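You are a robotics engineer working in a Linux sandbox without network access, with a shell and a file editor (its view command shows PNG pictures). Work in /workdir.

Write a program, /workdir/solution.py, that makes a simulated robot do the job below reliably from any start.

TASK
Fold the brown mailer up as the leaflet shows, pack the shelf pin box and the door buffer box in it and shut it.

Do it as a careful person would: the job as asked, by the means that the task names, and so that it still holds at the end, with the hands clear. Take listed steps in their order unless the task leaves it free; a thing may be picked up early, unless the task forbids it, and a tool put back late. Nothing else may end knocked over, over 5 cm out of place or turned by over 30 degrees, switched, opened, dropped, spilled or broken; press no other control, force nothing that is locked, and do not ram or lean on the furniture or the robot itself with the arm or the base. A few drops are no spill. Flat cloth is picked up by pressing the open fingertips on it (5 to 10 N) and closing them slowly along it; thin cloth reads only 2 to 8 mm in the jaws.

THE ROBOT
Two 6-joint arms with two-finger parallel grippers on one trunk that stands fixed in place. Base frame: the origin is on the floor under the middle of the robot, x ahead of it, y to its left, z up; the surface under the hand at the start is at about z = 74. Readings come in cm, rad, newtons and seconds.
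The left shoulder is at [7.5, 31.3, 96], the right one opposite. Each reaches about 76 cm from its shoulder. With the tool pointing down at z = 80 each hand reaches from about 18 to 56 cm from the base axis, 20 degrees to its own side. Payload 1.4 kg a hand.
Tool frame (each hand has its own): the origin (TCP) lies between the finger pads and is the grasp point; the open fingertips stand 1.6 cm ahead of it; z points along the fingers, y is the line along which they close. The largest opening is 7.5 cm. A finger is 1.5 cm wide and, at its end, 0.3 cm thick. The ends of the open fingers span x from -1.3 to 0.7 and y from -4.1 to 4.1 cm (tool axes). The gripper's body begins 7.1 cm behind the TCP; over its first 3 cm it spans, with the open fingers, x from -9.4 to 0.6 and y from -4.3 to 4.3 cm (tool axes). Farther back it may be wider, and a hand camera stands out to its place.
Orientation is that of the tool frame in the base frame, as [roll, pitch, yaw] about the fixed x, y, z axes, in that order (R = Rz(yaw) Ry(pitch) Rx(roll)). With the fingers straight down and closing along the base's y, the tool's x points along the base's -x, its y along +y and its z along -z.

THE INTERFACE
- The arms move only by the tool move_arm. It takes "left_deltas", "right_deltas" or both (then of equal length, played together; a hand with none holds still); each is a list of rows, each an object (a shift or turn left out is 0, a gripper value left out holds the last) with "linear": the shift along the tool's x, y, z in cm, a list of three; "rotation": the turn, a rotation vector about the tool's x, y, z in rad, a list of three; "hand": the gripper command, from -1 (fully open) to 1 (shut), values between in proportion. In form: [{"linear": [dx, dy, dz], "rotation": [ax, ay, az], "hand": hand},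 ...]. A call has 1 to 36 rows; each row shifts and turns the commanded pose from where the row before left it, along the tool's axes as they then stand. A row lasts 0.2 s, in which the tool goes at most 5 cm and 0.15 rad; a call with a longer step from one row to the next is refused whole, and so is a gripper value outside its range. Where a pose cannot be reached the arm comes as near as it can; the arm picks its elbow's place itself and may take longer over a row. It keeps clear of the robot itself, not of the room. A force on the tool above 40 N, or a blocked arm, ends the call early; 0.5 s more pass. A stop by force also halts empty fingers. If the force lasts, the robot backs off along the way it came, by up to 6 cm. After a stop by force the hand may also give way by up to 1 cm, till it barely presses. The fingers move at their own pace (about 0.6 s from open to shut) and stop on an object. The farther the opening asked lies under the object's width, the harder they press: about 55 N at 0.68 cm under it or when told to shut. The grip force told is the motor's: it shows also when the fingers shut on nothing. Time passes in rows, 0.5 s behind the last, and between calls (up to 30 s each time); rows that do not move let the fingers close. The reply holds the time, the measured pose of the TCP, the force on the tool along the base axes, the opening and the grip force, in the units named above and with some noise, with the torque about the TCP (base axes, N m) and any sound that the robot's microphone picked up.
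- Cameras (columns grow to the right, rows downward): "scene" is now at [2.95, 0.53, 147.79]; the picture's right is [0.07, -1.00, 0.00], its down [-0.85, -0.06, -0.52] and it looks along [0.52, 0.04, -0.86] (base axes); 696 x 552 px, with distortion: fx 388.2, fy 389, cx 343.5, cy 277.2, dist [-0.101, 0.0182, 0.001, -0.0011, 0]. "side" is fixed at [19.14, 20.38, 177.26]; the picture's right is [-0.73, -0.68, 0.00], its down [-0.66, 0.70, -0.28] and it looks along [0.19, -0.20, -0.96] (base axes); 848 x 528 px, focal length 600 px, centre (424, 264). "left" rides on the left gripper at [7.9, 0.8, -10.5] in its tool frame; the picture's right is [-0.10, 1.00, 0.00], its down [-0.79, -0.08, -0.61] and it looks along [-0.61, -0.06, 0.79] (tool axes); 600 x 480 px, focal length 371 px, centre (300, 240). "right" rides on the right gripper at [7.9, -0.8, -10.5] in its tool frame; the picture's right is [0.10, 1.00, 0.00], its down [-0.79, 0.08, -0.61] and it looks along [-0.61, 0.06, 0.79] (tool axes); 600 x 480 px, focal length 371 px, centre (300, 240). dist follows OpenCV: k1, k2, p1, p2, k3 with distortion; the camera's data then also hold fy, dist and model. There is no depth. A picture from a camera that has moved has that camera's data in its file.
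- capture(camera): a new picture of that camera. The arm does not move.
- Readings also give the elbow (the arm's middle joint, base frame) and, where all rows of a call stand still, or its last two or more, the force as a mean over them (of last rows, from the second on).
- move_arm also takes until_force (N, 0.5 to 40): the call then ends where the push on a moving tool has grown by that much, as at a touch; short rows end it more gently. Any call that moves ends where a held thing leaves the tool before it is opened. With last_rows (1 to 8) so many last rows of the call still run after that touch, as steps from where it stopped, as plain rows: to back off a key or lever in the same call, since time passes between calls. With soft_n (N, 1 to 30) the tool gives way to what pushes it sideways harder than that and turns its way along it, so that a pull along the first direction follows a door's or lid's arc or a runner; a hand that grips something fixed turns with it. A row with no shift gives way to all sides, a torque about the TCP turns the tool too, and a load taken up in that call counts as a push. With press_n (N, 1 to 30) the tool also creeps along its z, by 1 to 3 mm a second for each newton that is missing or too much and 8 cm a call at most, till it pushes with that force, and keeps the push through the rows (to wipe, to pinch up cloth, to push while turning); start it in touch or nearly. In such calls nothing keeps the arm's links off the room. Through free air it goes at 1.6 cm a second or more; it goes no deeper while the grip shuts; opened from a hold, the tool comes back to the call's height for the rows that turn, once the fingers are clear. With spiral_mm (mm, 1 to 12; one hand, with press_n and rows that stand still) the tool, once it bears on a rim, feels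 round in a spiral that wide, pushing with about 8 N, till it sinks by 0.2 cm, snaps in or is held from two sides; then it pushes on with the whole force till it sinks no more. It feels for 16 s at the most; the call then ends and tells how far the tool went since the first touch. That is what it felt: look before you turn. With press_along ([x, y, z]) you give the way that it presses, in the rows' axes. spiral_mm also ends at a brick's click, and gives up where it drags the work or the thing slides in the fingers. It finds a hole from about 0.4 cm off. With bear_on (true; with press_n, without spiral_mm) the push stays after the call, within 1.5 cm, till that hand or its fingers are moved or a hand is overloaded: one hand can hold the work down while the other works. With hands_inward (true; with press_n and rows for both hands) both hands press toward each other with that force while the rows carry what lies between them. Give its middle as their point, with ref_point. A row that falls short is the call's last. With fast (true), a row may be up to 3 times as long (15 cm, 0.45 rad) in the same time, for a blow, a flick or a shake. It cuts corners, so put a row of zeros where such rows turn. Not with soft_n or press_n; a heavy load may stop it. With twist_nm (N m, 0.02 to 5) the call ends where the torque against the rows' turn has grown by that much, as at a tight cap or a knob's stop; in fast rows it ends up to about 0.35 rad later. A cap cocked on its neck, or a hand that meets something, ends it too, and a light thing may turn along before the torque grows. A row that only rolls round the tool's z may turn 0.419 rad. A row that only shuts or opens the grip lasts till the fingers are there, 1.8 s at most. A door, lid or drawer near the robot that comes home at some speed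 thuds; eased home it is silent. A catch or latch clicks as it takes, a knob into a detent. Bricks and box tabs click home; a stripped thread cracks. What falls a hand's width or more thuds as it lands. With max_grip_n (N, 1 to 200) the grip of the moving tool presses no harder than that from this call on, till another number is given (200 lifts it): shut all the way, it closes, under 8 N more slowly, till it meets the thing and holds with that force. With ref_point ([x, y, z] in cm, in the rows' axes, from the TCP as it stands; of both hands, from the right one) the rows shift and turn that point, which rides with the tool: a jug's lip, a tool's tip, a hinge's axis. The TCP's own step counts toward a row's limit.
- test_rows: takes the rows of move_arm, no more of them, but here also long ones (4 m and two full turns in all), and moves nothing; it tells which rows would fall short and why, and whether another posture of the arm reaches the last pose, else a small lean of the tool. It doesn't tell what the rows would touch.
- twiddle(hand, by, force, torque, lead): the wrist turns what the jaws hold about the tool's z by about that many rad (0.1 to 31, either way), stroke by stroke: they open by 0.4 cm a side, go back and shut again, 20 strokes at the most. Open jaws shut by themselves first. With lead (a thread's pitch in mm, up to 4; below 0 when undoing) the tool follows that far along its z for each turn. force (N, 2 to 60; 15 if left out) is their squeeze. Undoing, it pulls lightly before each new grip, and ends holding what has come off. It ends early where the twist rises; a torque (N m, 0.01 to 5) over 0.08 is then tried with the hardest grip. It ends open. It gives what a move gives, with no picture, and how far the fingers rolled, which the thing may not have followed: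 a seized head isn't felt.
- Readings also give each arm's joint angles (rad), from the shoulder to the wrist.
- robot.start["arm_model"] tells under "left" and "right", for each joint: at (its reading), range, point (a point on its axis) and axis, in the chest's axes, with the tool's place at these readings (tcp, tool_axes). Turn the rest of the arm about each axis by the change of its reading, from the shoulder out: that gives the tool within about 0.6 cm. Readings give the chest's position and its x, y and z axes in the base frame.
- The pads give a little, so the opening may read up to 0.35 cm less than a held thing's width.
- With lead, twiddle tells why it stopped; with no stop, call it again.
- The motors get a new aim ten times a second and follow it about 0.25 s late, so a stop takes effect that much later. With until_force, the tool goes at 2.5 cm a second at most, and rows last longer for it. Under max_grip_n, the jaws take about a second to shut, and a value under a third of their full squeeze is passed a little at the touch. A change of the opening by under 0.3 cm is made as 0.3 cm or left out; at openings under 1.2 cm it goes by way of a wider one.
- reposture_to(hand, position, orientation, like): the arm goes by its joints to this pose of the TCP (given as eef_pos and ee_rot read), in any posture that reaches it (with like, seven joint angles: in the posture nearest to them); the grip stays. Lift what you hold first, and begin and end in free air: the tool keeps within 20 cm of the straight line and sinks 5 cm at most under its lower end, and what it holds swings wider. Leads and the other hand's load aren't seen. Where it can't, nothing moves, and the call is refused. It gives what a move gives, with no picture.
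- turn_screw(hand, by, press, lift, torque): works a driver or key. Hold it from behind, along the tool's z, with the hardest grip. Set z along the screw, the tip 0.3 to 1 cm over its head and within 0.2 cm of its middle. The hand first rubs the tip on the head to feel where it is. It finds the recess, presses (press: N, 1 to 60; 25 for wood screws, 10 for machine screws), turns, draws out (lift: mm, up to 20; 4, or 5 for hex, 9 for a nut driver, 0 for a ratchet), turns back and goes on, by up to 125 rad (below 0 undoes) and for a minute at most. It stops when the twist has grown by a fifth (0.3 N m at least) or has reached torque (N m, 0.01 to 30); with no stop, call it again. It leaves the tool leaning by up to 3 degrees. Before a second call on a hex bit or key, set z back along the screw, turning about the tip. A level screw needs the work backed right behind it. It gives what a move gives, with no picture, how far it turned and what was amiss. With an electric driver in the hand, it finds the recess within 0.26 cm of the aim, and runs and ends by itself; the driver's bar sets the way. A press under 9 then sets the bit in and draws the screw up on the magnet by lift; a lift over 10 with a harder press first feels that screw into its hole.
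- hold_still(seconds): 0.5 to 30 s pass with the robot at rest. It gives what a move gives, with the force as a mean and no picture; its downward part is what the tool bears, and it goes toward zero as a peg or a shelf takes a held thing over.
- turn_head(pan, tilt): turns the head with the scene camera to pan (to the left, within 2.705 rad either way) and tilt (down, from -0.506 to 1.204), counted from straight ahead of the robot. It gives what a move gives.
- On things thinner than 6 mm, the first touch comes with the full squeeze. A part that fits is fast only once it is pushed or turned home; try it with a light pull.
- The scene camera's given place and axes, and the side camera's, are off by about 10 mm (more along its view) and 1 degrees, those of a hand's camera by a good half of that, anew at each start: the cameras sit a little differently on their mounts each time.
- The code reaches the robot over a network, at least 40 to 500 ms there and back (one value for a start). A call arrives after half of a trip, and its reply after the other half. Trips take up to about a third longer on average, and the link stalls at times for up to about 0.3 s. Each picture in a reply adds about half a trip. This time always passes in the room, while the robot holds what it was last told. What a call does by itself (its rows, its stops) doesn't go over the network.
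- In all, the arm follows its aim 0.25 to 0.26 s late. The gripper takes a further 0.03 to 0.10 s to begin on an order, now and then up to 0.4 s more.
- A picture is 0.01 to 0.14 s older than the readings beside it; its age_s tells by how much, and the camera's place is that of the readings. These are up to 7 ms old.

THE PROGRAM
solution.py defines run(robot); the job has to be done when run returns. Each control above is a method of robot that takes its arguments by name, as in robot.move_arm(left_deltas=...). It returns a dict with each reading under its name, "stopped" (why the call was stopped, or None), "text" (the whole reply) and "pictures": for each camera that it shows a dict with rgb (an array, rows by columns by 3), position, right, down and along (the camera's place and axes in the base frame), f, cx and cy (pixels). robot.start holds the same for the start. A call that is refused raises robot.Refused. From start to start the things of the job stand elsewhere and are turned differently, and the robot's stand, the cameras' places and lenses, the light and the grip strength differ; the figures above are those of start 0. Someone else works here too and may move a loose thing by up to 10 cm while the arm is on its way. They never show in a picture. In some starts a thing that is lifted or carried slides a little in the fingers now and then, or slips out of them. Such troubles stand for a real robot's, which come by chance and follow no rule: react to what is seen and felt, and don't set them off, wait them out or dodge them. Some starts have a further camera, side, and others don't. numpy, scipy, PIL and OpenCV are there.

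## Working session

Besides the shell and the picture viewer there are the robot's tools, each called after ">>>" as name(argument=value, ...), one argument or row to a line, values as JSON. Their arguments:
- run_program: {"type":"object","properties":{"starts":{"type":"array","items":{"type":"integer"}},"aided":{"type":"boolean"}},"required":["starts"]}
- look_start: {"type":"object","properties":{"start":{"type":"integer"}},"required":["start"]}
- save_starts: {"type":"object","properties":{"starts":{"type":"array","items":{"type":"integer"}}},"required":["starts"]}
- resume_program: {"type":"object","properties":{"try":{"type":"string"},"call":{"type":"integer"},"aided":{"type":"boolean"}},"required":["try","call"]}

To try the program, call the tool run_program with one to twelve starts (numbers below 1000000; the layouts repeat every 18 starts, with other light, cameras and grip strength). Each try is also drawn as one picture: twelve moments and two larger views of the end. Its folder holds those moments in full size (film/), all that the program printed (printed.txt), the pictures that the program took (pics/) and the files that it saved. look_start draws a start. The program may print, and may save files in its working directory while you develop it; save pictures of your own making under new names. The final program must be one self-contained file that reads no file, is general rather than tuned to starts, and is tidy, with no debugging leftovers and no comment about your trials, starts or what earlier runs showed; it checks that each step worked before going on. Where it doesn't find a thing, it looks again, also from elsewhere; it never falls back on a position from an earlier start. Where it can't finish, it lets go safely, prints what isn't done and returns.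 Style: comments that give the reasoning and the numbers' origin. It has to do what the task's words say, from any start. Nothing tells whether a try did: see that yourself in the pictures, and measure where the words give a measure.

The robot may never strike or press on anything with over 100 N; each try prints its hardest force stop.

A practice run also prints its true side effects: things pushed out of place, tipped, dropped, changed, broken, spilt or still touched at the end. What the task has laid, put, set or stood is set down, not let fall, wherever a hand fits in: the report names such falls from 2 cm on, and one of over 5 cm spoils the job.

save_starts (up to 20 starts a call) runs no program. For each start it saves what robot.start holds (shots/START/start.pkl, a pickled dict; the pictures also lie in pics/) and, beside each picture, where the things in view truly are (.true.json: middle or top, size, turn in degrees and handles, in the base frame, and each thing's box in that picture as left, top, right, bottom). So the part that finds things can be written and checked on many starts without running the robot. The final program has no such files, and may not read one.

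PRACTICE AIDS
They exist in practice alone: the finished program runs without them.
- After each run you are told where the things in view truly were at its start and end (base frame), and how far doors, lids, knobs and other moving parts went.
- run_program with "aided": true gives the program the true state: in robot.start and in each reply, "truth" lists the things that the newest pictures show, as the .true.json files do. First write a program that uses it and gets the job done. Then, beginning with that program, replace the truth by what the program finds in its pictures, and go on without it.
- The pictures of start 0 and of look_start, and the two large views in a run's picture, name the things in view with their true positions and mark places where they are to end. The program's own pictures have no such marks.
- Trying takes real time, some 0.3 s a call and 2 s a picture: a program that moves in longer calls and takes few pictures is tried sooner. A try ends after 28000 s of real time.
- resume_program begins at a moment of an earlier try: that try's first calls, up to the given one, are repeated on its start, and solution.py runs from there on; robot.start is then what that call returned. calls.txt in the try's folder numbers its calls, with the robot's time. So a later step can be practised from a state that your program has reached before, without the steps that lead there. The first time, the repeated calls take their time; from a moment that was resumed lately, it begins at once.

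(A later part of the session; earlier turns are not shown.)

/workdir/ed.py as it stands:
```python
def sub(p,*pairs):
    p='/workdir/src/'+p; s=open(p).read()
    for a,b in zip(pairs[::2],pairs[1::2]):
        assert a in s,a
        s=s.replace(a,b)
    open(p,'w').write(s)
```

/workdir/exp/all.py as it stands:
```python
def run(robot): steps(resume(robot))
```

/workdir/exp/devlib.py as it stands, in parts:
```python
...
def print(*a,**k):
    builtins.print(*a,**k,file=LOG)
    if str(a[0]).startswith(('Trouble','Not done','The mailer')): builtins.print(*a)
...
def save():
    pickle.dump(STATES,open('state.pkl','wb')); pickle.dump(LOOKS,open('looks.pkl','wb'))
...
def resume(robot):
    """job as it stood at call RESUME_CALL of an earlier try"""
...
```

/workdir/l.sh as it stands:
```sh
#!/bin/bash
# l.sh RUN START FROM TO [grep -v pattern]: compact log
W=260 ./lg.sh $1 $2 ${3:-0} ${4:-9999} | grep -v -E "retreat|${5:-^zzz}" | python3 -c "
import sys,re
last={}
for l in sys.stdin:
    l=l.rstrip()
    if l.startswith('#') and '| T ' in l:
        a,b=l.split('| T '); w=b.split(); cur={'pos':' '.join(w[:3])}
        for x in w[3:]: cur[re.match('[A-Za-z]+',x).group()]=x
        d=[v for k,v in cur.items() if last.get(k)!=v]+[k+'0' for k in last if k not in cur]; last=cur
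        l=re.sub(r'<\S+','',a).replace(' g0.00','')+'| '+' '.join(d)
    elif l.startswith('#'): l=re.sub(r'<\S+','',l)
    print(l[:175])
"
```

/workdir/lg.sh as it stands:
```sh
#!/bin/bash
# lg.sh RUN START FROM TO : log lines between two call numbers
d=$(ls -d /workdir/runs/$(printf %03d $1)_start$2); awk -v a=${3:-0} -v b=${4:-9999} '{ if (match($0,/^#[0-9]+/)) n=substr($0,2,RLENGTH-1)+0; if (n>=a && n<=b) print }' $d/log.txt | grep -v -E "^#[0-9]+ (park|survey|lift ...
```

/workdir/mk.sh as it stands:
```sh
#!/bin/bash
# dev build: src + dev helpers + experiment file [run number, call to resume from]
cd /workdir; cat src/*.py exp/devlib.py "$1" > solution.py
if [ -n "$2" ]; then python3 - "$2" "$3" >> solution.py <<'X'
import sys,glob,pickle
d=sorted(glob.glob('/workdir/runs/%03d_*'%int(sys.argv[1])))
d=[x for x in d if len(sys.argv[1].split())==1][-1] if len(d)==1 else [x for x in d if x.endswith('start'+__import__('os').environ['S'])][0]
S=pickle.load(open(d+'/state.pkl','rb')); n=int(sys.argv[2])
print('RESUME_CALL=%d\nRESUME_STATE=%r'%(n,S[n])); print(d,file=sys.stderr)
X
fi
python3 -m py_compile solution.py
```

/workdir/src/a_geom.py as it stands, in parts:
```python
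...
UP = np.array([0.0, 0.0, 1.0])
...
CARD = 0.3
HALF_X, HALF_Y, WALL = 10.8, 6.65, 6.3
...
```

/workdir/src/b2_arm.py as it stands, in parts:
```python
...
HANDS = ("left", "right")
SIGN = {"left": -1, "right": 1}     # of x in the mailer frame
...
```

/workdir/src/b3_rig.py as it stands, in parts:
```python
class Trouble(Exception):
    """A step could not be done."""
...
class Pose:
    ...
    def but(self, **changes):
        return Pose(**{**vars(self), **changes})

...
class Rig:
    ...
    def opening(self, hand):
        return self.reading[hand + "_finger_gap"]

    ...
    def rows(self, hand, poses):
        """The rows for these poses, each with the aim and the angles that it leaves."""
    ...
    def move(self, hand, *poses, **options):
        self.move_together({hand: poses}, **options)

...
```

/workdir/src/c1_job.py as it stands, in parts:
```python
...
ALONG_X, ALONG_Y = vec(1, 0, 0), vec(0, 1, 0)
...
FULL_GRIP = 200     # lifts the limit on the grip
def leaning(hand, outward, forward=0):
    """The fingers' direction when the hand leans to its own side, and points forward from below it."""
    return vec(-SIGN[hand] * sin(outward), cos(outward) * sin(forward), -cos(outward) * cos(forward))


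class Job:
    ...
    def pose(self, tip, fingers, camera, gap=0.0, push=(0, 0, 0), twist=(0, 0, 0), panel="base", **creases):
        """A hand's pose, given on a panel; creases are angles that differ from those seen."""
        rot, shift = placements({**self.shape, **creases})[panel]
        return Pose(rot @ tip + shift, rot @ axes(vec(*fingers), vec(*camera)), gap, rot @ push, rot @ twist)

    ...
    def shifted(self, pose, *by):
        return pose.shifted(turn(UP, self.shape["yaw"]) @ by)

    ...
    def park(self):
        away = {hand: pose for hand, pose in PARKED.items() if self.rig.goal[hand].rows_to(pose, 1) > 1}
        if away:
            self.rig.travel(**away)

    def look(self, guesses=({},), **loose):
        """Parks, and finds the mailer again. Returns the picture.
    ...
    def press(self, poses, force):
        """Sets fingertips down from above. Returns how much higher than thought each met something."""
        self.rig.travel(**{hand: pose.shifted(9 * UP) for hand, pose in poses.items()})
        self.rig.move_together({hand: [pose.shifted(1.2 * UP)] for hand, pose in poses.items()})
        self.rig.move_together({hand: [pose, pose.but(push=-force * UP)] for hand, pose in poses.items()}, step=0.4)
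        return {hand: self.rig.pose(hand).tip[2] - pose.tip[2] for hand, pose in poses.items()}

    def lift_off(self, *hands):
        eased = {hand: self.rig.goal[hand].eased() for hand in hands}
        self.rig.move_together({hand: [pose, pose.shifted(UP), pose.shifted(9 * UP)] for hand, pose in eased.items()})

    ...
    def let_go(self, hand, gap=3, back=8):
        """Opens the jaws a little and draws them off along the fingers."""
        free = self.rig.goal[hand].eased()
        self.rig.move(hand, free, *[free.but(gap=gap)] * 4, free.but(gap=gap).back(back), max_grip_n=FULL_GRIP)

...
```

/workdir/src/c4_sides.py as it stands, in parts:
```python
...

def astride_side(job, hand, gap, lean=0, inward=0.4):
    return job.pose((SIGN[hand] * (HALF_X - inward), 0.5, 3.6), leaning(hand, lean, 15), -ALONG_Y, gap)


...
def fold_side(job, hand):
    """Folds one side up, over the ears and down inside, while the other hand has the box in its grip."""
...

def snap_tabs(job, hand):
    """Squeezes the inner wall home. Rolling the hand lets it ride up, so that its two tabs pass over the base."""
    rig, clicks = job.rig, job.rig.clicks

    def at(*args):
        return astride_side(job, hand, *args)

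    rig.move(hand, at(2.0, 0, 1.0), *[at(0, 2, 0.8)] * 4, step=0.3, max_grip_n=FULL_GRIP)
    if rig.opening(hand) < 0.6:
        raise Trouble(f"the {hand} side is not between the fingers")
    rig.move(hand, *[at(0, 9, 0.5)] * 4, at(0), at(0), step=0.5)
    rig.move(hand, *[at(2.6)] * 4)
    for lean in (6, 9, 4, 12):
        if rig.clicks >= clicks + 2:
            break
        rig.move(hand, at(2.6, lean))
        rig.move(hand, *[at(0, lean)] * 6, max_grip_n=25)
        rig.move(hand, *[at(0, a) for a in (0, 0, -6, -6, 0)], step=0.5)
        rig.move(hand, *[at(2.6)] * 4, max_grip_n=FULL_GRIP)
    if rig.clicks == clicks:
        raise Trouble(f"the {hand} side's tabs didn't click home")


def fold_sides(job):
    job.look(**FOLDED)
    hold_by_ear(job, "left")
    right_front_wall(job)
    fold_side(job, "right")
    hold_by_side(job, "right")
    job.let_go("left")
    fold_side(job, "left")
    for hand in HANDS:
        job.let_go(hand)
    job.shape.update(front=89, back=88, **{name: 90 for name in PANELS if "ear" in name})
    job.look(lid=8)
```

>>> resume_program(
  try="053_start0",
  call=186,
  aided=true,
)

```text
start 0: the program ran to its end; ended at 589 s after 7 calls; force stops 0; side effects: spares left back ear is still touched; picture: runs/054_start0/film.png
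truly, at the start (base frame, cm): brown mailer middle [31.7, 6.2, 74.1], turned -125.0 degrees; shelf pin box middle [38.4, 38.9, 74.9], turned 140.0 degrees; brown mailer inside top [32.0, 5.9, 74.3], turned -125.0 degrees; door buffer box middle [43.2, -28.3, 74.9], turned 30.0 degrees; brown mailer right back ear middle [31.9, -10.4, 74.1], turned to 0.0 degrees (shut 90.0, open 0.0); brown mailer right outer wall middle [23.7, -5.3, 74.1], turned to 0.0 degrees (shut 90.0, open 0.0); brown mailer right wall top middle [21.7, -8.2, 74.1], turned to 0.0 degrees (shut 90.0, open 0.0); brown mailer right lid wing middle [40.9, -14.9, 74.1], turned to 0.0 degrees (shut 90.0, open 0.0); brown mailer back wall middle [39.7, 0.6, 74.1], turned to -0.0 degrees (shut 90.0, open 0.0); brown mailer right inner wall middle [19.7, -11.0, 74.1], turned to 0.0 degrees (shut 90.0, open 0.0); brown mailer lid middle [47.6, -4.9, 74.1], turned to -0.0 degrees (shut 90.0, open 0.0); brown mailer right front ear middle [16.0, 0.6, 74.1], turned to -0.0 degrees (shut 90.0, open 0.0); brown mailer front wall middle [23.7, 11.8, 74.1], turned to 0.0 degrees (shut 90.0, open 0.0); brown mailer tuck flap middle [55.3, -10.3, 74.1], turned to -0.0 degrees (shut 90.0, open 0.0); brown mailer left back ear middle [47.3, 11.7, 74.1], turned to 0.0 degrees (shut 90.0, open 0.0); brown mailer left lid wing middle [54.7, 4.9, 74.1], turned to 0.0 degrees (shut 90.0, open 0.0)
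truly, at the end (base frame, cm): brown mailer middle [42.4, -1.7, 74.2], turned -98.0 degrees; shelf pin box middle [38.4, 38.9, 74.9], turned 140.0 degrees; brown mailer inside top [42.8, -1.7, 74.3], turned -98.0 degrees; door buffer box middle [35.9, -41.7, 74.9], turned 25.0 degrees; brown mailer right inner wall middle [41.1, -11.7, 77.6], turned to 109.2 degrees (shut 90.0, open 0.0); brown mailer right outer wall middle [41.0, -12.4, 77.3], turned to 89.9 degrees (shut 90.0, open 0.0); brown mailer right wall top middle [41.0, -12.1, 80.6], turned to 69.4 degrees (shut 90.0, open 0.0); brown mailer left back ear middle [47.4, 8.3, 77.2], turned to 89.8 degrees (shut 90.0, open 0.0); brown mailer right back ear middle [44.6, -12.6, 77.2], turned to 89.6 degrees (shut 90.0, open 0.0); brown mailer right front ear middle [37.2, -11.6, 77.4], turned to 89.6 degrees (shut 90.0, open 0.0); brown mailer left front ear middle [40.0, 9.5, 77.4], turned to 85.9 degrees (shut 90.0, open 0.0); brown mailer left outer wall middle [44.2, 12.2, 74.2], turned to 0.7 degrees (shut 90.0, open 0.0); brown mailer left wall top middle [44.7, 15.7, 74.2], turned to 0.1 degrees (shut 90.0, open 0.0); brown mailer left inner wall middle [45.1, 19.1, 74.3], turned to 0.0 degrees (shut 90.0, open 0.0); brown mailer back wall middle [49.0, -2.5, 77.3], turned to 90.2 degrees (shut 90.0, open 0.0); brown mailer left lid wing middle [54.8, 8.9, 85.5], turned to 0.0 degrees (shut 90.0, open 0.0)
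truly, parts that move: brown mailer right back ear turns from 90 (shut) to 0 (open) degrees: 0 at the start, 0 to 90.1 on the way, 89.6 at the end; brown mailer right outer wall turns from 90 (shut) to 0 (open) degrees: 0 at the start, 0 to 90.4 on the way, 89.9 at the end; brown mailer right wall top turns from 90 (shut) to 0 (open) degrees: 0 at the start, -0.1 to 99 on the way, 69.4 at the end; brown mailer right lid wing turns from 90 (shut) to 0 (open) degrees: 0 at the start, 0 to 19.2 on the way, 19.2 at the end; brown mailer back wall turns from 90 (shut) to 0 (open) degrees: -0 at the start, -0 to 90.2 on the way, 90.2 at the end; brown mailer right inner wall turns from 90 (shut) to 0 (open) degrees: 0 at the start, 0 to 109.8 on the way, 109.2 at the end; brown mailer lid turns from 90 (shut) to 0 (open) degrees: -0 at the start, -40.3 to -0 on the way, -40.3 at the end; brown mailer right front ear turns from 90 (shut) to 0 (open) degrees: -0 at the start, -0 to 91.3 on the way, 89.6 at the end
```

```bash
cd /workdir; ./l.sh 54 0
```

```text
#187  r 10.2,0.4,3.9 e-0.2,-0.1,0.3 F3,-3,4 g1.09 | 42.4 -1.7 -98 f86 b90 l-40 E86,90,90,90 R90,70,104 W0,19
#188  r 10.1,0.5,3.9 e-0.3,-0.0,0.3 F1,1,20 g1.09 | R90,70,105
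#189  r 10.4,0.2,3.3 e0.0,-0.3,0.0 F0,-1,27 g1.09 | 
#190  r 10.4,0.2,2.9 e-0.0,-0.3,0.1 F1,-0,27 g1.13 | 
#191  r 10.3,0.2,2.6 e-0.1,-0.3,0.3 F2,-1,26 g1.22 | 42.4 -1.7 -97 R90,69,106
#192  r 10.4,0.7,2.9 e0.0,0.2,0.6 F1,-4,6 g0.90 | R90,70,110
#193  r 10.5,0.6,2.6 e0.1,0.1,0.3 F0,-1,2 g2.60 | 42.4 -1.7 -98 R90,69,109
0
```

```bash
cd /workdir; cat > exp/k.py <<'E'
def run(robot):
    job=resume(robot); rig=job.rig; hand='right'
    def at(*a): return astride_side(job,hand,*a)
    def down(p,z,f): return p.shifted(-z*UP).but(push=-f*UP)
    rig.move(hand,*[at(0,0)]*4,max_grip_n=14)
    rig.move(hand,down(at(0,0),0,15),step=.3)
    rig.move(hand,down(at(0,0),0.3,24),step=.15)
    rig.move(hand,down(at(0,0),0.8,24),step=.15)
    rig.move(hand,down(at(0,0),0.8,0),step=.5)
    rig.move(hand,*[down(at(2.6),0.8,0)]*4,max_grip_n=200); print(rig.clicks)
    save()
E
./mk.sh exp/k.py 53 190
```

```text
/workdir/runs/053_start0
```

>>> resume_program(
  try="053_start0",
  call=190,
  aided=true,
)

```text
start 0: the program ran to its end; ended at 595 s after 6 calls; force stops 0; side effects: spares left back ear is still touched; picture: runs/055_start0/film.png
truly, at the start (base frame, cm): brown mailer middle [31.7, 6.2, 74.1], turned -125.0 degrees; shelf pin box middle [38.4, 38.9, 74.9], turned 140.0 degrees; brown mailer inside top [32.0, 5.9, 74.3], turned -125.0 degrees; door buffer box middle [43.2, -28.3, 74.9], turned 30.0 degrees; brown mailer right back ear middle [31.9, -10.4, 74.1], turned to 0.0 degrees (shut 90.0, open 0.0); brown mailer right outer wall middle [23.7, -5.3, 74.1], turned to 0.0 degrees (shut 90.0, open 0.0); brown mailer right wall top middle [21.7, -8.2, 74.1], turned to 0.0 degrees (shut 90.0, open 0.0); brown mailer right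 lid wing middle [40.9, -14.9, 74.1], turned to 0.0 degrees (shut 90.0, open 0.0); brown mailer back wall middle [39.7, 0.6, 74.1], turned to -0.0 degrees (shut 90.0, open 0.0); brown mailer right inner wall middle [19.7, -11.0, 74.1], turned to 0.0 degrees (shut 90.0, open 0.0); brown mailer lid middle [47.6, -4.9, 74.1], turned to -0.0 degrees (shut 90.0, open 0.0); brown mailer right front ear middle [16.0, 0.6, 74.1], turned to -0.0 degrees (shut 90.0, open 0.0); brown mailer front wall middle [23.7, 11.8, 74.1], turned to 0.0 degrees (shut 90.0, open 0.0); brown mailer tuck flap middle [55.3, -10.3, 74.1], turned to -0.0 degrees (shut 90.0, open 0.0); brown mailer left back ear middle [47.3, 11.7, 74.1], turned to 0.0 degrees (shut 90.0, open 0.0); brown mailer left lid wing middle [54.7, 4.9, 74.1], turned to 0.0 degrees (shut 90.0, open 0.0)
truly, at the end (base frame, cm): brown mailer middle [42.5, -1.8, 74.2], turned -97.0 degrees; shelf pin box middle [38.4, 38.9, 74.9], turned 140.0 degrees; brown mailer inside top [42.9, -1.8, 74.3], turned -97.0 degrees; door buffer box middle [35.9, -41.7, 74.9], turned 25.0 degrees; brown mailer right inner wall middle [41.3, -11.8, 77.5], turned to 98.3 degrees (shut 90.0, open 0.0); brown mailer right outer wall middle [41.2, -12.5, 77.3], turned to 89.6 degrees (shut 90.0, open 0.0); brown mailer right wall top middle [41.2, -12.2, 80.5], turned to 81.0 degrees (shut 90.0, open 0.0); brown mailer right front ear middle [37.5, -11.7, 77.3], turned to 89.6 degrees (shut 90.0, open 0.0); brown mailer left front ear middle [40.0, 9.3, 77.3], turned to 85.9 degrees (shut 90.0, open 0.0); brown mailer left outer wall middle [44.2, 12.1, 74.2], turned to 0.7 degrees (shut 90.0, open 0.0); brown mailer left wall top middle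 [44.6, 15.6, 74.2], turned to 0.1 degrees (shut 90.0, open 0.0); brown mailer left inner wall middle [45.0, 19.0, 74.3], turned to 0.0 degrees (shut 90.0, open 0.0); brown mailer back wall middle [49.1, -2.6, 77.3], turned to 90.2 degrees (shut 90.0, open 0.0); brown mailer left lid wing middle [54.8, 8.9, 85.5], turned to 0.0 degrees (shut 90.0, open 0.0); brown mailer right lid wing middle [51.3, -14.8, 86.0], turned to 19.1 degrees (shut 90.0, open 0.0); brown mailer front wall middle [35.8, -1.0, 77.3], turned to 87.8 degrees (shut 90.0, open 0.0)
truly, parts that move: brown mailer right back ear turns from 90 (shut) to 0 (open) degrees: 0 at the start, 0 to 0 on the way, 0 at the end; brown mailer right outer wall turns from 90 (shut) to 0 (open) degrees: 0 at the start, 0 to 90.4 on the way, 89.6 at the end; brown mailer right wall top turns from 90 (shut) to 0 (open) degrees: 0 at the start, 0 to 81.2 on the way, 81 at the end; brown mailer right lid wing turns from 90 (shut) to 0 (open) degrees: 0 at the start, 0 to 19.2 on the way, 19.1 at the end; brown mailer back wall turns from 90 (shut) to 0 (open) degrees: -0 at the start, -0 to 90.2 on the way, 90.2 at the end; brown mailer right inner wall turns from 90 (shut) to 0 (open) degrees: 0 at the start, 0 to 111.8 on the way, 98.3 at the end; brown mailer lid turns from 90 (shut) to 0 (open) degrees: -0 at the start, -0 to -0 on the way, -0 at the end; brown mailer right front ear turns from 90 (shut) to 0 (open) degrees: -0 at the start, -0 to 90 on the way, 89.6 at the end
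```

```bash
cd /workdir; ./l.sh 55 0
```

```text
#191  r 10.6,0.8,3.8 e0.2,0.3,0.2 F-2,2,2 g0.88 | 42.5 -1.7 -97 f86 b90 l-40 E86,89,90,90 R90,68,112 W0,19
#192  r 10.5,0.8,3.8 e0.1,0.3,0.2 F-1,-0,17 g0.90 | R90,71,109
   TEXT 193 heard: click, click
#193  r 10.5,0.8,3.3 e0.1,0.3,-0.0 F-1,-0,22 g0.94 | R90,81,99
#194  r 10.5,0.7,2.7 e0.1,0.2,-0.1 F-1,0,22 g0.94 | 
#195  r 10.5,0.7,2.7 e0.1,0.2,-0.1 F1,-2,-1 g0.92 | 42.5 -1.8 -97
#196  r 10.6,0.6,2.9 e0.2,0.1,0.1 F-1,1,-3 g2.62 | R90,81,98
2
```

```bash
cd /workdir
python3 - <<'E'
s=open('src/c4_sides.py').read()
a=s.index('def snap_tabs'); b=s.index('def fold_sides')
s=s[:a]+'''def snap_tabs(job, hand):
    """Squeezes the inner wall home. Rolling the hand lets it ride up, so that its two tabs pass
    over the base; then the pads wipe it down, and the tabs drop into their slots."""
    rig, clicks = job.rig, job.rig.clicks

    def at(*args):
        return astride_side(job, hand, *args)

    rig.move(hand, at(2.0, 0, 1.0), *[at(0, 2, 0.8)] * 4, step=0.3, max_grip_n=FULL_GRIP)
    if rig.opening(hand) < 0.6:
        raise Trouble(f"the {hand} side is not between the fingers")
    rig.move(hand, *[at(0, 9, 0.5)] * 4, at(0), at(0), step=0.5)
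    rig.move(hand, *[at(2.6)] * 4)
    low = at(0).shifted(-0.8 * UP)
    for lean in (6, 9, 6, 12, 9):
        if rig.clicks >= clicks + 2:
            break
        rig.move(hand, at(2.6, lean))
        rig.move(hand, *[at(0, lean)] * 6, max_grip_n=25)
        rig.move(hand, *[at(0, a) for a in (0, 0, -6, -6, 0)], step=0.5)
        rig.move(hand, at(0), at(0), at(0).but(push=-15 * UP), low.but(push=-24 * UP), low, step=0.2, max_grip_n=14)
        rig.move(hand, *[low.but(gap=2.6)] * 3, at(2.6), max_grip_n=FULL_GRIP)
    if rig.clicks == clicks:
        raise Trouble(f"the {hand} side's tabs didn't click home")


'''+s[b:]
open('src/c4_sides.py','w').write(s)
E
echo 'def run(robot): steps(resume(robot),5,99,1)' > exp/k.py; S=0 ./mk.sh exp/k.py 52 167
```

```text
/workdir/runs/052_start0
```

>>> resume_program(
  try="052_start0",
  call=167,
  aided=true,
)

```text
start 0: the program ran to its end; ended at 636 s after 43 calls; force stops 0; side effects: none; picture: runs/056_start0/film.png
truly, at the start (base frame, cm): brown mailer middle [31.7, 6.2, 74.1], turned -125.0 degrees; shelf pin box middle [38.4, 38.9, 74.9], turned 140.0 degrees; brown mailer inside top [32.0, 5.9, 74.3], turned -125.0 degrees; door buffer box middle [43.2, -28.3, 74.9], turned 30.0 degrees; brown mailer right back ear middle [31.9, -10.4, 74.1], turned to 0.0 degrees (shut 90.0, open 0.0); brown mailer right outer wall middle [23.7, -5.3, 74.1], turned to 0.0 degrees (shut 90.0, open 0.0); brown mailer right wall top middle [21.7, -8.2, 74.1], turned to 0.0 degrees (shut 90.0, open 0.0); brown mailer right lid wing middle [40.9, -14.9, 74.1], turned to 0.0 degrees (shut 90.0, open 0.0); brown mailer back wall middle [39.7, 0.6, 74.1], turned to -0.0 degrees (shut 90.0,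 open 0.0); brown mailer right inner wall middle [19.7, -11.0, 74.1], turned to 0.0 degrees (shut 90.0, open 0.0); brown mailer lid middle [47.6, -4.9, 74.1], turned to -0.0 degrees (shut 90.0, open 0.0); brown mailer right front ear middle [16.0, 0.6, 74.1], turned to -0.0 degrees (shut 90.0, open 0.0); brown mailer front wall middle [23.7, 11.8, 74.1], turned to 0.0 degrees (shut 90.0, open 0.0); brown mailer tuck flap middle [55.3, -10.3, 74.1], turned to -0.0 degrees (shut 90.0, open 0.0); brown mailer left back ear middle [47.3, 11.7, 74.1], turned to 0.0 degrees (shut 90.0, open 0.0); brown mailer left lid wing middle [54.7, 4.9, 74.1], turned to 0.0 degrees (shut 90.0, open 0.0)
truly, at the end (base frame, cm): brown mailer middle [42.6, -1.8, 74.1], turned -97.0 degrees; shelf pin box middle [38.4, 38.9, 74.9], turned 140.0 degrees; brown mailer inside top [43.0, -1.8, 74.3], turned -97.0 degrees; door buffer box middle [35.9, -41.7, 74.9], turned 25.0 degrees; brown mailer left inner wall middle [45.1, 19.0, 74.3], turned to 1.2 degrees (shut 90.0, open 0.0); brown mailer right wall top middle [41.3, -12.2, 80.5], turned to 77.1 degrees (shut 90.0, open 0.0); brown mailer left wall top middle [44.7, 15.6, 74.2], turned to 1.2 degrees (shut 90.0, open 0.0)
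truly, parts that move: brown mailer right back ear turns from 90 (shut) to 0 (open) degrees: 0 at the start, 0 to 90 on the way, 89.6 at the end; brown mailer right outer wall turns from 90 (shut) to 0 (open) degrees: 0 at the start, 0 to 90.4 on the way, 89.7 at the end; brown mailer right wall top turns from 90 (shut) to 0 (open) degrees: 0 at the start, -0.1 to 99.2 on the way, 77.1 at the end; brown mailer right lid wing turns from 90 (shut) to 0 (open) degrees: 0 at the start, 0 to 19.1 on the way, 19.1 at the end; brown mailer back wall turns from 90 (shut) to 0 (open) degrees: -0 at the start, -0 to 90.2 on the way, 90 at the end; brown mailer right inner wall turns from 90 (shut) to 0 (open) degrees: 0 at the start, 0 to 114.3 on the way, 102.1 at the end; brown mailer lid turns from 90 (shut) to 0 (open) degrees: -0 at the start, -42.7 to -0 on the way, -42.7 at the end; brown mailer right front ear turns from 90 (shut) to 0 (open) degrees: -0 at the start, -0 to 91.2 on the way, 89.6 at the end
Trouble while trying to fold the sides over and click them home: stopped in row 17 (left hand): the held thing left the tool; the commanded pose is now the measured one
```

```bash
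cd /workdir; ./l.sh 56 0 188 | head -90
```

```text
#188 snap_tabs r 10.0,0.7,3.8 e-0.4,0.2,0.2 F-4,4,-2 g2.60 | 42.3 -1.5 -98 f86 b90 l-40 E86,90,89,90 R88,72,83 W0,19
#189 snap_tabs r 10.2,0.6,3.9 e-0.2,0.1,0.3 F-2,2,-0 g1.30 | 42.3 -1.6 -98 E86,90,90,90 R89,75,96
#190 snap_tabs r 10.4,0.8,4.0 e0.0,0.3,0.4 F-0,-0,2 g0.86 | 42.4 -1.6 -97 R90,67,112
#191 snap_tabs r 10.4,0.8,3.9 e-0.0,0.3,1.1 F-0,-1,17 g0.86 | R90,70,110
#192 snap_tabs r 10.7,0.4,3.5 e0.3,-0.1,-0.1 F-2,2,-2 g2.56 | R90,70,109
#193 snap_tabs r 10.8,0.4,3.6 e0.4,-0.1,0.0 F-1,5,-2 g2.56 | R90,69,109
#194 snap_tabs r 10.5,0.7,3.7 e0.1,0.2,0.1 F-3,-0,0 g1.26 | 42.4 -1.8 -97 E86,89,90,90 R90,70,109
#195 snap_tabs r 10.7,0.6,3.7 e0.3,0.1,0.1 F-1,-1,2 g0.86 | 42.5 -1.9 -97 E86,88,90,90 R90,66,114
   TEXT 196 heard: click, click
#196 snap_tabs r 10.7,0.7,3.6 e0.3,0.2,0.8 F-1,1,13 g0.90 | 42.4 -1.9 -97 R90,80,100
#197 snap_tabs r 10.8,0.2,3.5 e0.4,-0.3,-0.1 F-0,0,-1 g2.60 | 42.5 -1.9 -97 E86,89,90,90 R90,80,99
#198 shut r 10.7,0.4,3.6 e0.3,-0.1,0.0 F2,-2,0 g0.88 | 42.5 -2.0 -97 E86,88,90,90 R90,80,100
#199 wait 0.5 | 
#200 hold_by_side r 10.7,0.5,3.6 e0.3,0.0,-0.0 F-1,2,11 g0.88 | 42.5 -2.0 -96
#201 let_go l -10.7,-3.0,8.5 e0.3,0.3,0.0 F2,3,-2 g3.00 | 42.5 -2.0 -97 f88 E86,86,90,90
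#202 fold_side r 11.2,0.4,3.6 e0.3,-0.1,-0.0 F-1,3,4 g0.88 | 42.4 -2.1 -96 tilt7
   TEXT 203 stopped in row 17 (left hand): the held thing left the tool; the commanded pose is now the measured one
#203 fold_side l -24.5,0.3,7.1 e-0.0,-0.0,0.0 F0,-0,-0 | 42.4 -1.3 -96 f91 E72,86,90,90 R90,77,103 tilt10
Trouble while trying to fold the sides over and click them home: stopped in row 17 (left hand): the held thing left the tool; the commanded pose is now the measured one
#210 wait 0.5 | 42.6 -1.8 -97 l-43 E72,85,90,90 R90,77,102 tilt0
END ['fold the sides over and click them home', 'pack the shelf pin box', 'pack the door buffer box', "fold in the lid's wings and tuck", 'shut the lid'] #210 t636 T 42.6 -1.8
```

```bash
cd /workdir; python3 - <<'E'
from ed import sub
sub('c4_sides.py','''def astride_side(job, hand, gap, lean=0, inward=0.4):
    return job.pose((SIGN[hand] * (HALF_X - inward), 0.5, 3.6), leaning(hand, lean, 15), -ALONG_Y, gap)
''','''def astride_side(job, hand, gap, lean=0, inward=0.4, height=3.6):
    return job.pose((SIGN[hand] * (HALF_X - inward), 0.5, height), leaning(hand, lean, 15), -ALONG_Y, gap)
''','''    low = at(0).shifted(-0.8 * UP)
''','''    high, low = at(0, -3, 0.4, 3.0), at(0, -3, 0.4, 2.2)
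''','''        rig.move(hand, at(2.6, lean))
        rig.move(hand, *[at(0, lean)] * 6, max_grip_n=25)
        rig.move(hand, *[at(0, a) for a in (0, 0, -6, -6, 0)], step=0.5)
        rig.move(hand, at(0), at(0), at(0).but(push=-15 * UP), low.but(push=-24 * UP), low, step=0.2, max_grip_n=14)
        rig.move(hand, *[low.but(gap=2.6)] * 3, at(2.6), max_grip_n=FULL_GRIP)
''','''        rig.move(hand, at(2.6, lean, 0.4, 3.0))
        rig.move(hand, *[at(0, lean, 0.4, 3.0)] * 6, max_grip_n=25)
        rig.move(hand, *[at(0, a, 0.4, 3.0) for a in (0, 0, -6, -6, -3)], step=0.5)
        rig.move(hand, *[high] * 4, max_grip_n=12)
        with suppress(Stopped):
            rig.move(hand, high.but(push=-15 * UP), *[low.but(push=-20 * UP)] * 5, step=0.15)
        rig.move(hand, low, *[low.but(gap=2.6)] * 3, at(2.6), max_grip_n=FULL_GRIP)
''','''    job.let_go("left")
    fold_side(job, "left")
    for hand in HANDS:
        job.let_go(hand)
''','''    job.let_go("left", 3, 5)
    job.lift_off("left")
    fold_side(job, "left")
    for hand in HANDS:
        job.let_go(hand)
''','''    job.look(lid=8)
''','''    job.look(lid=8)
    # A press on both rims seats the tabs fully.
    job.press({hand: job.pose((SIGN[hand] * (HALF_X - 0.6), -1, WALL + CARD), leaning(hand, 3), SIGN[hand] * ALONG_X) for hand in HANDS}, 24)
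    job.lift_off(*HANDS)
''')
E
./mk.sh exp/all.py; python3 dry.py 0 | cut -c1-150 | grep -E "fold_sides|dry"; S=0 ./mk.sh exp/k.py 52 167
```

```text
0 right_front_wall:1281<fold_sides:1366 hands 6.6 
0 right_front_wall:1282<fold_sides:1366 hands 6.5 
0 right_front_wall:1283<fold_sides:1366 hands 6.5 
0 lift_off:795<right_front_wall:1284<fold_sides:1366 hands 6.5 
0 press:788<fold_sides:1377 hands 2.3 
0 press:789<fold_sides:1377 hands 2.3 
0 press:790<fold_sides:1377 hands 2.3 
0 lift_off:795<fold_sides:1378 hands 2.3 
0 dry ok, about 677 s/workdir/runs/052_start0
```

```bash
cd /workdir; python3 - <<'E'
from ed import sub
sub('c4_sides.py','''    # A press on both rims seats the tabs fully.
    job.press({hand: job.pose((SIGN[hand] * (HALF_X - 0.6), -1, WALL + CARD), leaning(hand, 3), SIGN[hand] * ALONG_X) for hand in HANDS}, 24)
    job.lift_off(*HANDS)
''','''    # A press on each rim seats the tabs fully.
    for hand in HANDS:
        job.press({hand: job.pose((SIGN[hand] * (HALF_X - 0.6), -1, WALL + CARD), -UP, SIGN[hand] * ALONG_X)}, 24)
        job.lift_off(hand)
        job.park()
''')
E
S=0 ./mk.sh exp/k.py 52 167
```

```text
/workdir/runs/052_start0
```

>>> resume_program(
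  try="052_start0",
  call=167,
  aided=true,
)

```text
start 0: the program ran to its end; ended at 977 s after 165 calls; force stops 0; side effects: none; picture: runs/057_start0/film.png
truly, at the start (base frame, cm): brown mailer middle [31.7, 6.2, 74.1], turned -125.0 degrees; shelf pin box middle [38.4, 38.9, 74.9], turned 140.0 degrees; brown mailer inside top [32.0, 5.9, 74.3], turned -125.0 degrees; door buffer box middle [43.2, -28.3, 74.9], turned 30.0 degrees; brown mailer right back ear middle [31.9, -10.4, 74.1], turned to 0.0 degrees (shut 90.0, open 0.0); brown mailer right outer wall middle [23.7, -5.3, 74.1], turned to 0.0 degrees (shut 90.0, open 0.0); brown mailer right wall top middle [21.7, -8.2, 74.1], turned to 0.0 degrees (shut 90.0, open 0.0); brown mailer right lid wing middle [40.9, -14.9, 74.1], turned to 0.0 degrees (shut 90.0, open 0.0); brown mailer back wall middle [39.7, 0.6, 74.1], turned to -0.0 degrees (shut 90.0, open 0.0); brown mailer right inner wall middle [19.7, -11.0, 74.1], turned to 0.0 degrees (shut 90.0, open 0.0); brown mailer lid middle [47.6, -4.9, 74.1], turned to -0.0 degrees (shut 90.0, open 0.0); brown mailer right front ear middle [16.0, 0.6, 74.1], turned to -0.0 degrees (shut 90.0, open 0.0); brown mailer front wall middle [23.7, 11.8, 74.1], turned to 0.0 degrees (shut 90.0, open 0.0); brown mailer tuck flap middle [55.3, -10.3, 74.1], turned to -0.0 degrees (shut 90.0, open 0.0); brown mailer left back ear middle [47.3, 11.7, 74.1], turned to 0.0 degrees (shut 90.0, open 0.0); brown mailer left lid wing middle [54.7, 4.9, 74.1], turned to 0.0 degrees (shut 90.0, open 0.0)
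truly, at the end (base frame, cm): brown mailer middle [41.7, -1.1, 74.1], turned -94.0 degrees; shelf pin box middle [42.0, 3.3, 75.2], turned 86.0 degrees; brown mailer inside top [42.1, -1.1, 74.3], turned -94.0 degrees; brown mailer left lid wing middle [42.2, 8.2, 82.7], turned to 99.7 degrees (shut 90.0, open 0.0); brown mailer left wall top middle [42.4, 9.4, 80.5], turned to 89.9 degrees (shut 90.0, open 0.0); brown mailer left front ear middle [38.8, 9.6, 77.2], turned to 89.6 degrees (shut 90.0, open 0.0)
truly, parts that move: brown mailer right back ear turns from 90 (shut) to 0 (open) degrees: 0 at the start, 0 to 90.4 on the way, 89.6 at the end; brown mailer right outer wall turns from 90 (shut) to 0 (open) degrees: 0 at the start, 0 to 90.4 on the way, 89.6 at the end; brown mailer right wall top turns from 90 (shut) to 0 (open) degrees: 0 at the start, -0.1 to 99.1 on the way, 89.6 at the end; brown mailer right lid wing turns from 90 (shut) to 0 (open) degrees: 0 at the start, 0 to 172 on the way, 99.6 at the end; brown mailer back wall turns from 90 (shut) to 0 (open) degrees: -0 at the start, -0 to 91.1 on the way, 91.1 at the end; brown mailer right inner wall turns from 90 (shut) to 0 (open) degrees: 0 at the start, 0 to 110.8 on the way, 89.8 at the end; brown mailer lid turns from 90 (shut) to 0 (open) degrees: -0 at the start, -41.8 to 81.7 on the way, 51.3 at the end; brown mailer right front ear turns from 90 (shut) to 0 (open) degrees: -0 at the start, -0 to 91 on the way, 89.6 at the end
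Trouble while trying to shut the lid: the left hand fell short
```

```bash
cd /workdir; ./l.sh 57 0 190 9999 "wait|shut |let_go" | head -90
```

```text
#190 snap_tabs r 10.4,0.7,3.5 e-0.0,0.2,0.5 F3,-4,3 g0.92 | 42.4 -1.7 -97 f86 b90 l-40 E86,90,90,90 R90,69,111 W0,19
#191 snap_tabs r 10.4,0.7,3.4 e0.0,0.2,0.4 F3,-2,3 g0.94 | 
   TEXT 192 heard: click, click
#192 snap_tabs r 10.3,0.7,2.2 e-0.1,0.2,-0.0 F0,-1,19 g0.97 | E86,89,90,90 R90,80,100
#193 snap_tabs r 10.6,0.6,3.6 e0.2,0.1,-0.0 F-1,4,-1 g2.58 | 
#194 shut r 10.6,0.6,3.6 e0.2,0.1,-0.0 F-2,2,1 g0.92 | 42.5 -1.8 -97 R90,80,101
#196 hold_by_side r 10.4,0.6,3.6 e0.0,0.1,-0.0 F1,-3,11 g0.88 | 
#199 fold_side r 11.1,0.6,3.6 e0.2,0.1,-0.0 F-2,3,2 g0.88 | 42.3 -2.0 -96 f88 E86,86,90,90 tilt7
#200 fold_side l -26.3,0.6,7.8 e-0.1,0.1,0.1 F2,-5,1 | tilt8
#201 fold_side l -22.9,0.6,0.6 e-0.1,0.1,-0.1 F0,-1,-1 | 
#202 fold_side r 10.6,0.5,3.6 e0.2,0.0,-0.0 F3,-1,11 g0.88 l -21.6,0.7,2.5 e0.3,0.2,0.3 F-3,4,-2 | 42.2 -1.9 -95 L12,8,7 tilt0
#203 fold_side l -13.8,0.8,10.9 e0.5,0.3,0.3 F-3,-3,-1 g5.46 | 42.1 -1.9 -95 E89,89,90,90 L83,8,7
#204 fold_side l -9.3,0.7,3.5 e0.2,0.2,0.4 F1,-0,5 g2.77 | 42.1 -2.0 -95 E90,90,90,90 L90,99,50 R90,80,100
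#205 snap_tabs l -9.7,0.8,3.9 e0.3,0.3,0.3 F1,4,1 g1.51 | L89,83,85
#206 snap_tabs l -10.3,0.6,3.8 e0.1,0.1,0.2 F-3,-3,1 g0.84 | 42.1 -1.7 -95 L90,71,109
#207 snap_tabs l -10.3,0.7,3.9 e0.1,0.2,0.3 F-2,-3,1 g2.65 | L90,70,109
#208 snap_tabs l -10.4,0.6,2.9 e0.0,0.1,-0.1 F-1,-4,-1 g2.65 | 
#209 snap_tabs l -10.5,0.6,2.9 e-0.1,0.1,-0.1 F1,-1,-0 g1.05 | 42.0 -1.6 -95
#210 snap_tabs l -10.3,0.7,3.3 e0.1,0.2,0.3 F0,4,1 g0.94 | 42.1 -1.6 -95 L90,74,106 R90,81,99
#211 snap_tabs l -10.4,0.7,3.2 e-0.0,0.2,0.2 F-2,-3,1 g0.94 | 
   TEXT 212 heard: click, click
#212 snap_tabs l -10.3,0.7,2.6 e0.1,0.2,0.4 F-2,-1,19 g0.99 | 42.0 -1.7 -95 L90,80,101 R90,81,100
#213 snap_tabs l -10.4,0.6,3.7 e0.0,0.1,0.1 F3,5,-2 g2.60 | 42.1 -1.6 -95 L90,79,100
  LOOK 41.4 -0.0 -93 f89 b88 l-38 E90,90,90,90 L90,80,100 R90,80,100 W0,18 | T 42.1 -1.7 -95 f88 b90 l-40 E90,90,90,90 L90,79,100 R90,80,99 W0,19
#218 press l -9.8,-0.9,15.8 e0.4,0.1,0.2 F2,3,1 | 42.1 -1.7 -95 f89 R90,80,99
#219 press l -10.0,-0.9,8.2 e0.2,0.1,0.4 F1,-1,2 | 
#220 press l -9.9,-0.9,6.5 e0.3,0.1,-0.1 F1,2,19 | L90,91,90
#223 press r 10.3,-0.9,15.9 e0.1,0.1,0.3 F2,-2,-1 | L90,90,89
#224 press r 10.3,-1.1,8.2 e0.1,-0.1,0.4 F-0,1,1 | 
#225 press r 10.3,-1.1,6.5 e0.1,-0.1,-0.1 F0,-1,24 | R90,90,91
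STEP pack the shelf pin box #228 t691 T 42.1 -1.7 -95 f89 b90 l-40 E90,90,90,90 L90,90,89 R90,90,90 W0,19 s[38.4, 38.9, 74.9]140 d[35.9, -41.7, 74.9]25
  LOOK 41.4 -0.0 -93 f89 b88 l-36 E90,90,90,90 L90,80,100 R90,80,100 W0,18 | T 42.1 -1.7 -95 f89 b90 l-40 E90,90,90,90 L90,90,89 R90,90,90 W0,19
  ITEM shelf ([36.1, 39.8, 76.2], 142, True) | s[38.4, 38.9, 74.9]140 d[35.9, -41.7, 74.9]25
  ITEM shelf ([36.2, 39.9, 75.9], 142, True) | s[38.4, 38.9, 74.9]140 d[35.9, -41.7, 74.9]25
#231 hover l -39.3,-7.2,10.8 e0.3,0.1,0.3 F0,-1,2 g7.50 | s[38.4, 38.9, 74.9]140 d[35.9, -41.7, 74.9]25
  ITEM shelf ([36.1, 40.4, 75.9], 142, True) | s[38.4, 38.9, 74.9]140 d[35.9, -41.7, 74.9]25
#233 pack l -39.7,-7.5,3.5 e0.4,0.1,0.5 F-0,-1,2 g7.50 | s[38.4, 38.9, 74.9]140 d[35.9, -41.7, 74.9]25
#234 pack l -39.9,-7.3,0.9 e0.2,0.3,0.4 F0,-0,1 g7.50 | s[38.4, 38.9, 74.9]140 d[35.9, -41.7, 74.9]25
#235 shut l -40.0,-7.4,0.9 e0.1,0.2,0.4 F0,-0,2 g4.41 | s[38.5, 39.1, 75.0]141 d[35.9, -41.7, 74.9]25
#237 pack l -39.9,-7.7,3.5 e0.2,-0.1,0.0 F-0,1,-3 g4.41 | s[38.2, 39.0, 77.6]141 d[35.9, -41.7, 74.9]25
#238 pack l -20.1,0.0,4.9 e0.2,0.0,0.1 F-2,-6,1 g4.41 | s[44.0, 18.6, 78.9]86 d[35.9, -41.7, 74.9]25
#239 pack l -3.9,0.3,9.0 e0.4,0.3,0.3 F-5,-5,-1 g4.41 | s[42.4, 2.7, 82.8]85 d[35.9, -41.7, 74.9]25
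#240 pack l -3.9,0.3,2.3 e0.4,0.3,0.5 F1,0,-0 g4.41 | s[42.5, 2.7, 75.9]85 d[35.9, -41.7, 74.9]25
#241 pack l -4.1,0.3,1.5 e0.2,0.3,0.8 F4,4,8 g4.41 | s[42.5, 2.8, 75.2]85 d[35.9, -41.7, 74.9]25
  LOOK 41.4 -0.0 -93 f89 b88 l-35 E90,90,90,90 L90,80,100 R90,80,100 W0,18 | T 42.1 -1.7 -95 f89 b90 l-40 E90,90,90,90 L90,90,89 R90,90,90 W0,19
  ITEM shelf ([41.9, 4.3, 76.2], 85, True) | s[42.5, 2.8, 75.2]85 d[35.9, -41.7, 74.9]25
STEP pack the door buffer box #245 t721 T 42.1 -1.7 -95 f89 b90 l-40 E90,90,90,90 L90,90,89 R90,90,90 W0,19 s[42.5, 2.8, 75.2]85 d[35.9, -41.7, 74.9]25
  LOOK 41.4 -0.0 -93 f89 b88 l-35 E90,90,90,90 L90,80,100 R90,80,100 W0,18 | T 42.1 -1.7 -95 f89 b90 l-40 E90,90,90,90 L90,90,89 R90,90,90 W0,19
  ITEM door  ([36.5, -40.2, 76.1], 27, True) | s[42.5, 2.8, 75.2]85 d[35.9, -41.7, 74.9]25
  ITEM door  ([36.7, -40.4, 75.8], 26, True) | s[42.5, 2.8, 75.2]85 d[35.9, -41.7, 74.9]25
#248 hover r 40.7,-2.3,10.6 e0.2,0.2,0.1 F-1,-2,2 g7.48 | s[42.5, 2.8, 75.2]85 d[35.9, -41.7, 74.9]25
  ITEM door  ([36.7, -40.4, 75.8], 27, True) | s[42.5, 2.8, 75.2]85 d[35.9, -41.7, 74.9]25
#250 pack r 40.8,-2.5,3.1 e0.2,-0.1,0.1 F-0,1,1 g7.48 | s[42.5, 2.8, 75.2]85 d[35.9, -41.7, 74.9]25
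#251 pack r 40.8,-2.6,0.7 e0.2,-0.1,0.2 F-1,-2,2 g7.48 | s[42.5, 2.8, 75.2]85 d[35.9, -41.7, 74.9]25
#252 shut r 40.8,-2.5,0.6 e0.2,-0.1,0.1 F0,1,0 g4.91 | s[42.5, 2.8, 75.2]85 d[36.0, -41.8, 74.9]25
#254 pack r 40.7,-2.6,3.2 e0.1,-0.2,-0.3 F-0,-1,-2 g4.91 | s[42.5, 2.8, 75.2]85 d[35.9, -41.8, 77.6]25
#255 pack r 20.5,-0.0,5.0 e0.2,-0.0,0.2 F-2,4,-0 g4.91 | s[42.5, 2.8, 75.2]85 d[40.1, -21.8, 79.2]84
#256 pack r 4.4,-0.2,9.1 e0.1,-0.2,0.4 F4,-5,-1 g4.91 | s[42.5, 2.8, 75.2]85 d[41.5, -5.8, 83.3]85
#257 pack r 4.5,-0.1,2.1 e0.2,-0.1,0.3 F1,-1,0 g4.91 | s[42.5, 2.8, 75.2]85 d[41.5, -5.8, 76.4]85
#258 pack r 4.5,-0.1,0.9 e0.2,-0.1,0.2 F3,-3,1 g4.91 | s[42.5, 2.8, 75.2]85 d[41.5, -5.9, 75.2]85
  LOOK 41.4 -0.0 -93 f89 b88 l-35 E90,90,90,90 L90,80,100 R90,80,100 W0,18 | T 42.1 -1.7 -95 f89 b90 l-40 E90,90,90,90 L90,90,89 R90,90,90 W0,19
  ITEM door  ([41.2, -4.3, 76.1], 88, True) | s[42.5, 2.8, 75.2]85 d[41.5, -5.9, 75.2]85
STEP fold in the lid's wings and tuck #262 t750 T 42.1 -1.7 -95 f89 b90 l-40 E90,90,90,90 L90,90,89 R90,90,90 W0,19 s[42.5, 2.8, 75.2]85 d[41.5, -5.9, 75.2]85
  LOOK 41.4 -0.0 -93 f89 b88 l-34 E90,90,90,90 L90,80,100 R90,80,100 W0,18 | T 42.1 -1.7 -95 f89 b90 l-40 E90,90,90,90 L90,90,89 R90,90,90 W0,19
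#264 hold_by_front r 10.2,-6.9,21.8 e0.4,-0.2,0.3 F0,-2,-0 g3.99 | R90,90,90
#265 pinch r 10.2,-6.8,9.7 e0.4,-0.1,0.2 F-0,-1,1 g3.99 | 
#266 pinch r 5.8,-7.0,4.2 e0.3,-0.3,0.2 F2,-4,2 g3.99 | 
#267 shut r 5.7,-6.9,4.2 e0.2,-0.2,0.2 F0,0,0 g0.25 | 42.0 -1.7 -95 f90
#268 hold_by_front r 5.6,-6.8,4.2 e0.1,-0.1,0.2 F2,2,17 g0.25 | 
#269 pinch l -17.4,10.9,16.1 e0.0,0.1,0.3 F1,-6,-1 g5.46 | 
#270 pinch l -13.2,11.9,13.8 e0.1,0.1,0.7 F0,-6,1 g5.46 | 
#271 shut l -12.8,11.4,14.0 e0.5,-0.4,0.8 F-1,-3,1 g0.27 | l-42 W28,19
#274 crease_wing l -11.5,3.9,14.9 e0.0,-0.1,0.0 F2,-5,0 g0.23 | 42.4 -1.9 -97 W61,19 l0
#276 crease_wing l -17.6,8.0,14.8 e0.0,0.1,0.4 F2,-6,-0 g5.98 | b89 W56,19
#277 crease_wing l -9.3,7.7,14.3 e-0.3,0.2,-0.2 F-3,6,0 g5.67 | l-3 W96,19
#278 crease_wing l -7.3,6.8,14.3 e-0.7,0.5,-0.2 F-3,5,0 g2.29 | W138,19 l0
#279 shut l -7.4,7.3,14.3 e-0.7,0.4,-0.2 F-5,5,2 g0.53 | 42.3 -1.9 -97 W172,19
#282 crease_wing l -16.8,6.0,14.7 e-0.1,-0.3,0.2 F1,-7,-0 g3.99 | b90 W100,19
#283 crease_flaps l -44.9,-21.7,25.3 e-0.0,0.2,0.3 F-2,3,2 g7.48 | l-3
#284 hold_by_front l -9.9,-6.7,21.8 e-0.1,-0.0,0.3 F-0,-4,-2 g3.99 | 
#285 pinch l -10.0,-6.5,9.8 e-0.2,0.1,0.3 F0,-0,2 g3.99 | 
#286 pinch l -5.3,-6.5,4.3 e0.2,0.2,0.3 F-2,-2,1 g3.99 | 
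#287 shut l -5.4,-6.4,4.0 e0.1,0.3,0.0 F-3,-3,3 g0.25 | 42.2 -1.8 -97
#288 hold_by_front l -5.4,-6.3,4.1 e0.1,0.4,0.1 F-1,-0,14 g0.25 | 42.2 -1.8 -96
#290 pinch r 17.4,3.9,17.4 e0.5,-0.1,-0.1 F-1,-3,-2 g5.46 | 42.3 -1.8 -96
#291 pinch r 13.4,5.6,14.9 e0.3,-0.4,0.1 F0,-4,0 g5.46 | 
#292 shut r 13.0,5.6,15.1 e-0.1,-0.4,0.3 F-0,2,-0 g0.23 | 42.4 -1.8 -96 W100,29
#294 crease_wing r 11.6,3.9,15.0 e0.2,-0.1,0.1 F2,-2,-1 g0.23 | 42.6 -1.7 -95 W100,60 l0
#296 crease_wing r 18.0,7.6,14.5 e0.3,-0.3,0.0 F-2,-6,-0 g6.03 | W100,56
#297 crease_wing r 9.5,7.3,14.3 e0.6,-0.2,-0.2 F2,3,-0 g5.73 | l-5 W100,99Exception ignored on flushing sys.stdout:
BrokenPipeError: [Errno 32] Broken pipe
```

```bash
cd /workdir; ./l.sh 57 0 302 9999 "wait|shut |let_go" 2>/dev/null
```

```text
#302 crease_wing r 16.9,6.1,14.6 e0.2,-0.2,0.1 F-1,-5,0 g3.95 | 42.8 -1.5 -94 f90 b90 E90,90,90,90 L90,90,89 R90,90,90 W100,100
#303 pinch r 6.3,6.3,27.1 e0.1,-0.1,-0.1 F1,-2,-3 g5.94 | l-3
#304 pinch r 4.3,7.1,23.3 e0.3,-0.3,0.6 F1,-1,1 g5.94 | 
#305 shut r 4.4,6.9,23.0 e0.4,-0.5,0.2 F1,-1,3 g0.23 | t12 l0
   TEXT 307 the left forearm leant on something, up to 6 N
#307 crease_tuck r 5.0,2.9,21.3 e1.0,0.4,0.4 F-4,9,0 g0.23 | 42.4 -1.8 -96 l2 t60
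   TEXT 308 the left forearm leant on something, up to 5 N
#309 crease_tuck r 4.5,3.0,21.3 e0.5,-0.3,0.1 F-1,-1,0 g0.21 | 41.7 -1.1 -94 b91 t58 l0
  LOOK 41.0 0.5 -92 f89 b88 l5 t56 E90,90,90,90 L90,80,100 R90,80,100 W92,92 | T 41.7 -1.1 -94 f90 b91 t54 E90,90,90,90 L90,90,89 R90,90,90 W100,100
#314 lower_lid r 0.5,5.4,25.0 e0.5,-0.3,0.3 F5,-6,-3 g3.44 | t54
#315 lower_lid r 0.3,5.6,21.2 e0.3,-0.1,0.5 F-3,3,4 g3.42 | t68
#317 lower_lid r 0.2,-6.3,8.2 e0.2,-0.0,0.6 F-0,0,3 g3.44 | l82 t54
#319 lower_lid r 0.3,-3.3,17.9 e0.3,-0.1,-0.2 F-2,0,-2 g3.44 | l51
  LOOK 41.0 0.5 -92 f89 b88 l50 t56 E90,90,90,90 L90,80,100 R90,80,100 W92,92 | T 41.7 -1.1 -94 f90 b91 l51 t54 E90,90,90,90 L90,90,89 R90,90,90 W100,100
#322 tuck_in r 0.4,-2.1,19.9 e0.4,-0.2,0.3 F0,-0,1 g5.84 | 
#323 tuck_in r 0.2,-4.5,12.1 e0.2,-0.2,0.1 F-3,3,0 g5.84 | l60
#324 tuck_in l -3.0,8.5,14.8 e0.0,0.1,0.3 F-3,-8,-1 | 
   TEXT 325 left hand out of reach, approached as far as the arm can: row 8 (row 8: the arm would meet the other arm; short by 1.1 cm and 0.0 rad)
#325 tuck_in l -0.8,8.5,7.4 e-0.0,-0.0,-0.0 F-3,-6,0 | 
   TEXT 327 left hand out of reach, approached as far as the arm can: row 2 (row 2: the arm would meet the other arm; short by 0.5 cm and 0.0 rad)
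```

```bash
cd /workdir
cat > exp/k.py <<'E'
def run(robot):
    job=resume(robot); rig=job.rig
    for x,lean,fw in ((0,30,0),(0,40,0),(0,50,0),(-1.5,40,0),(0,40,-10),(0,45,-15)):
      for y in (0.5,-1,-2.5,-4):
        p=job.pose((x, HALF_Y + y, 4.5), leaning("left", lean,fw), -ALONG_X)
        try: rows=[r[0] for r in rig.rows('left',[p.shifted(5*UP),p])]
        except Trouble as t: print(x,lean,fw,y,t); break
        r=robot.test_rows(left_deltas=rows)
        if 'short' in r['text'] or y==-4: print(x,lean,fw,y,r['text'][:130].replace('\n',' ')); break
    save()
E
./mk.sh exp/k.py 57 324
```

```text
/workdir/runs/057_start0
```

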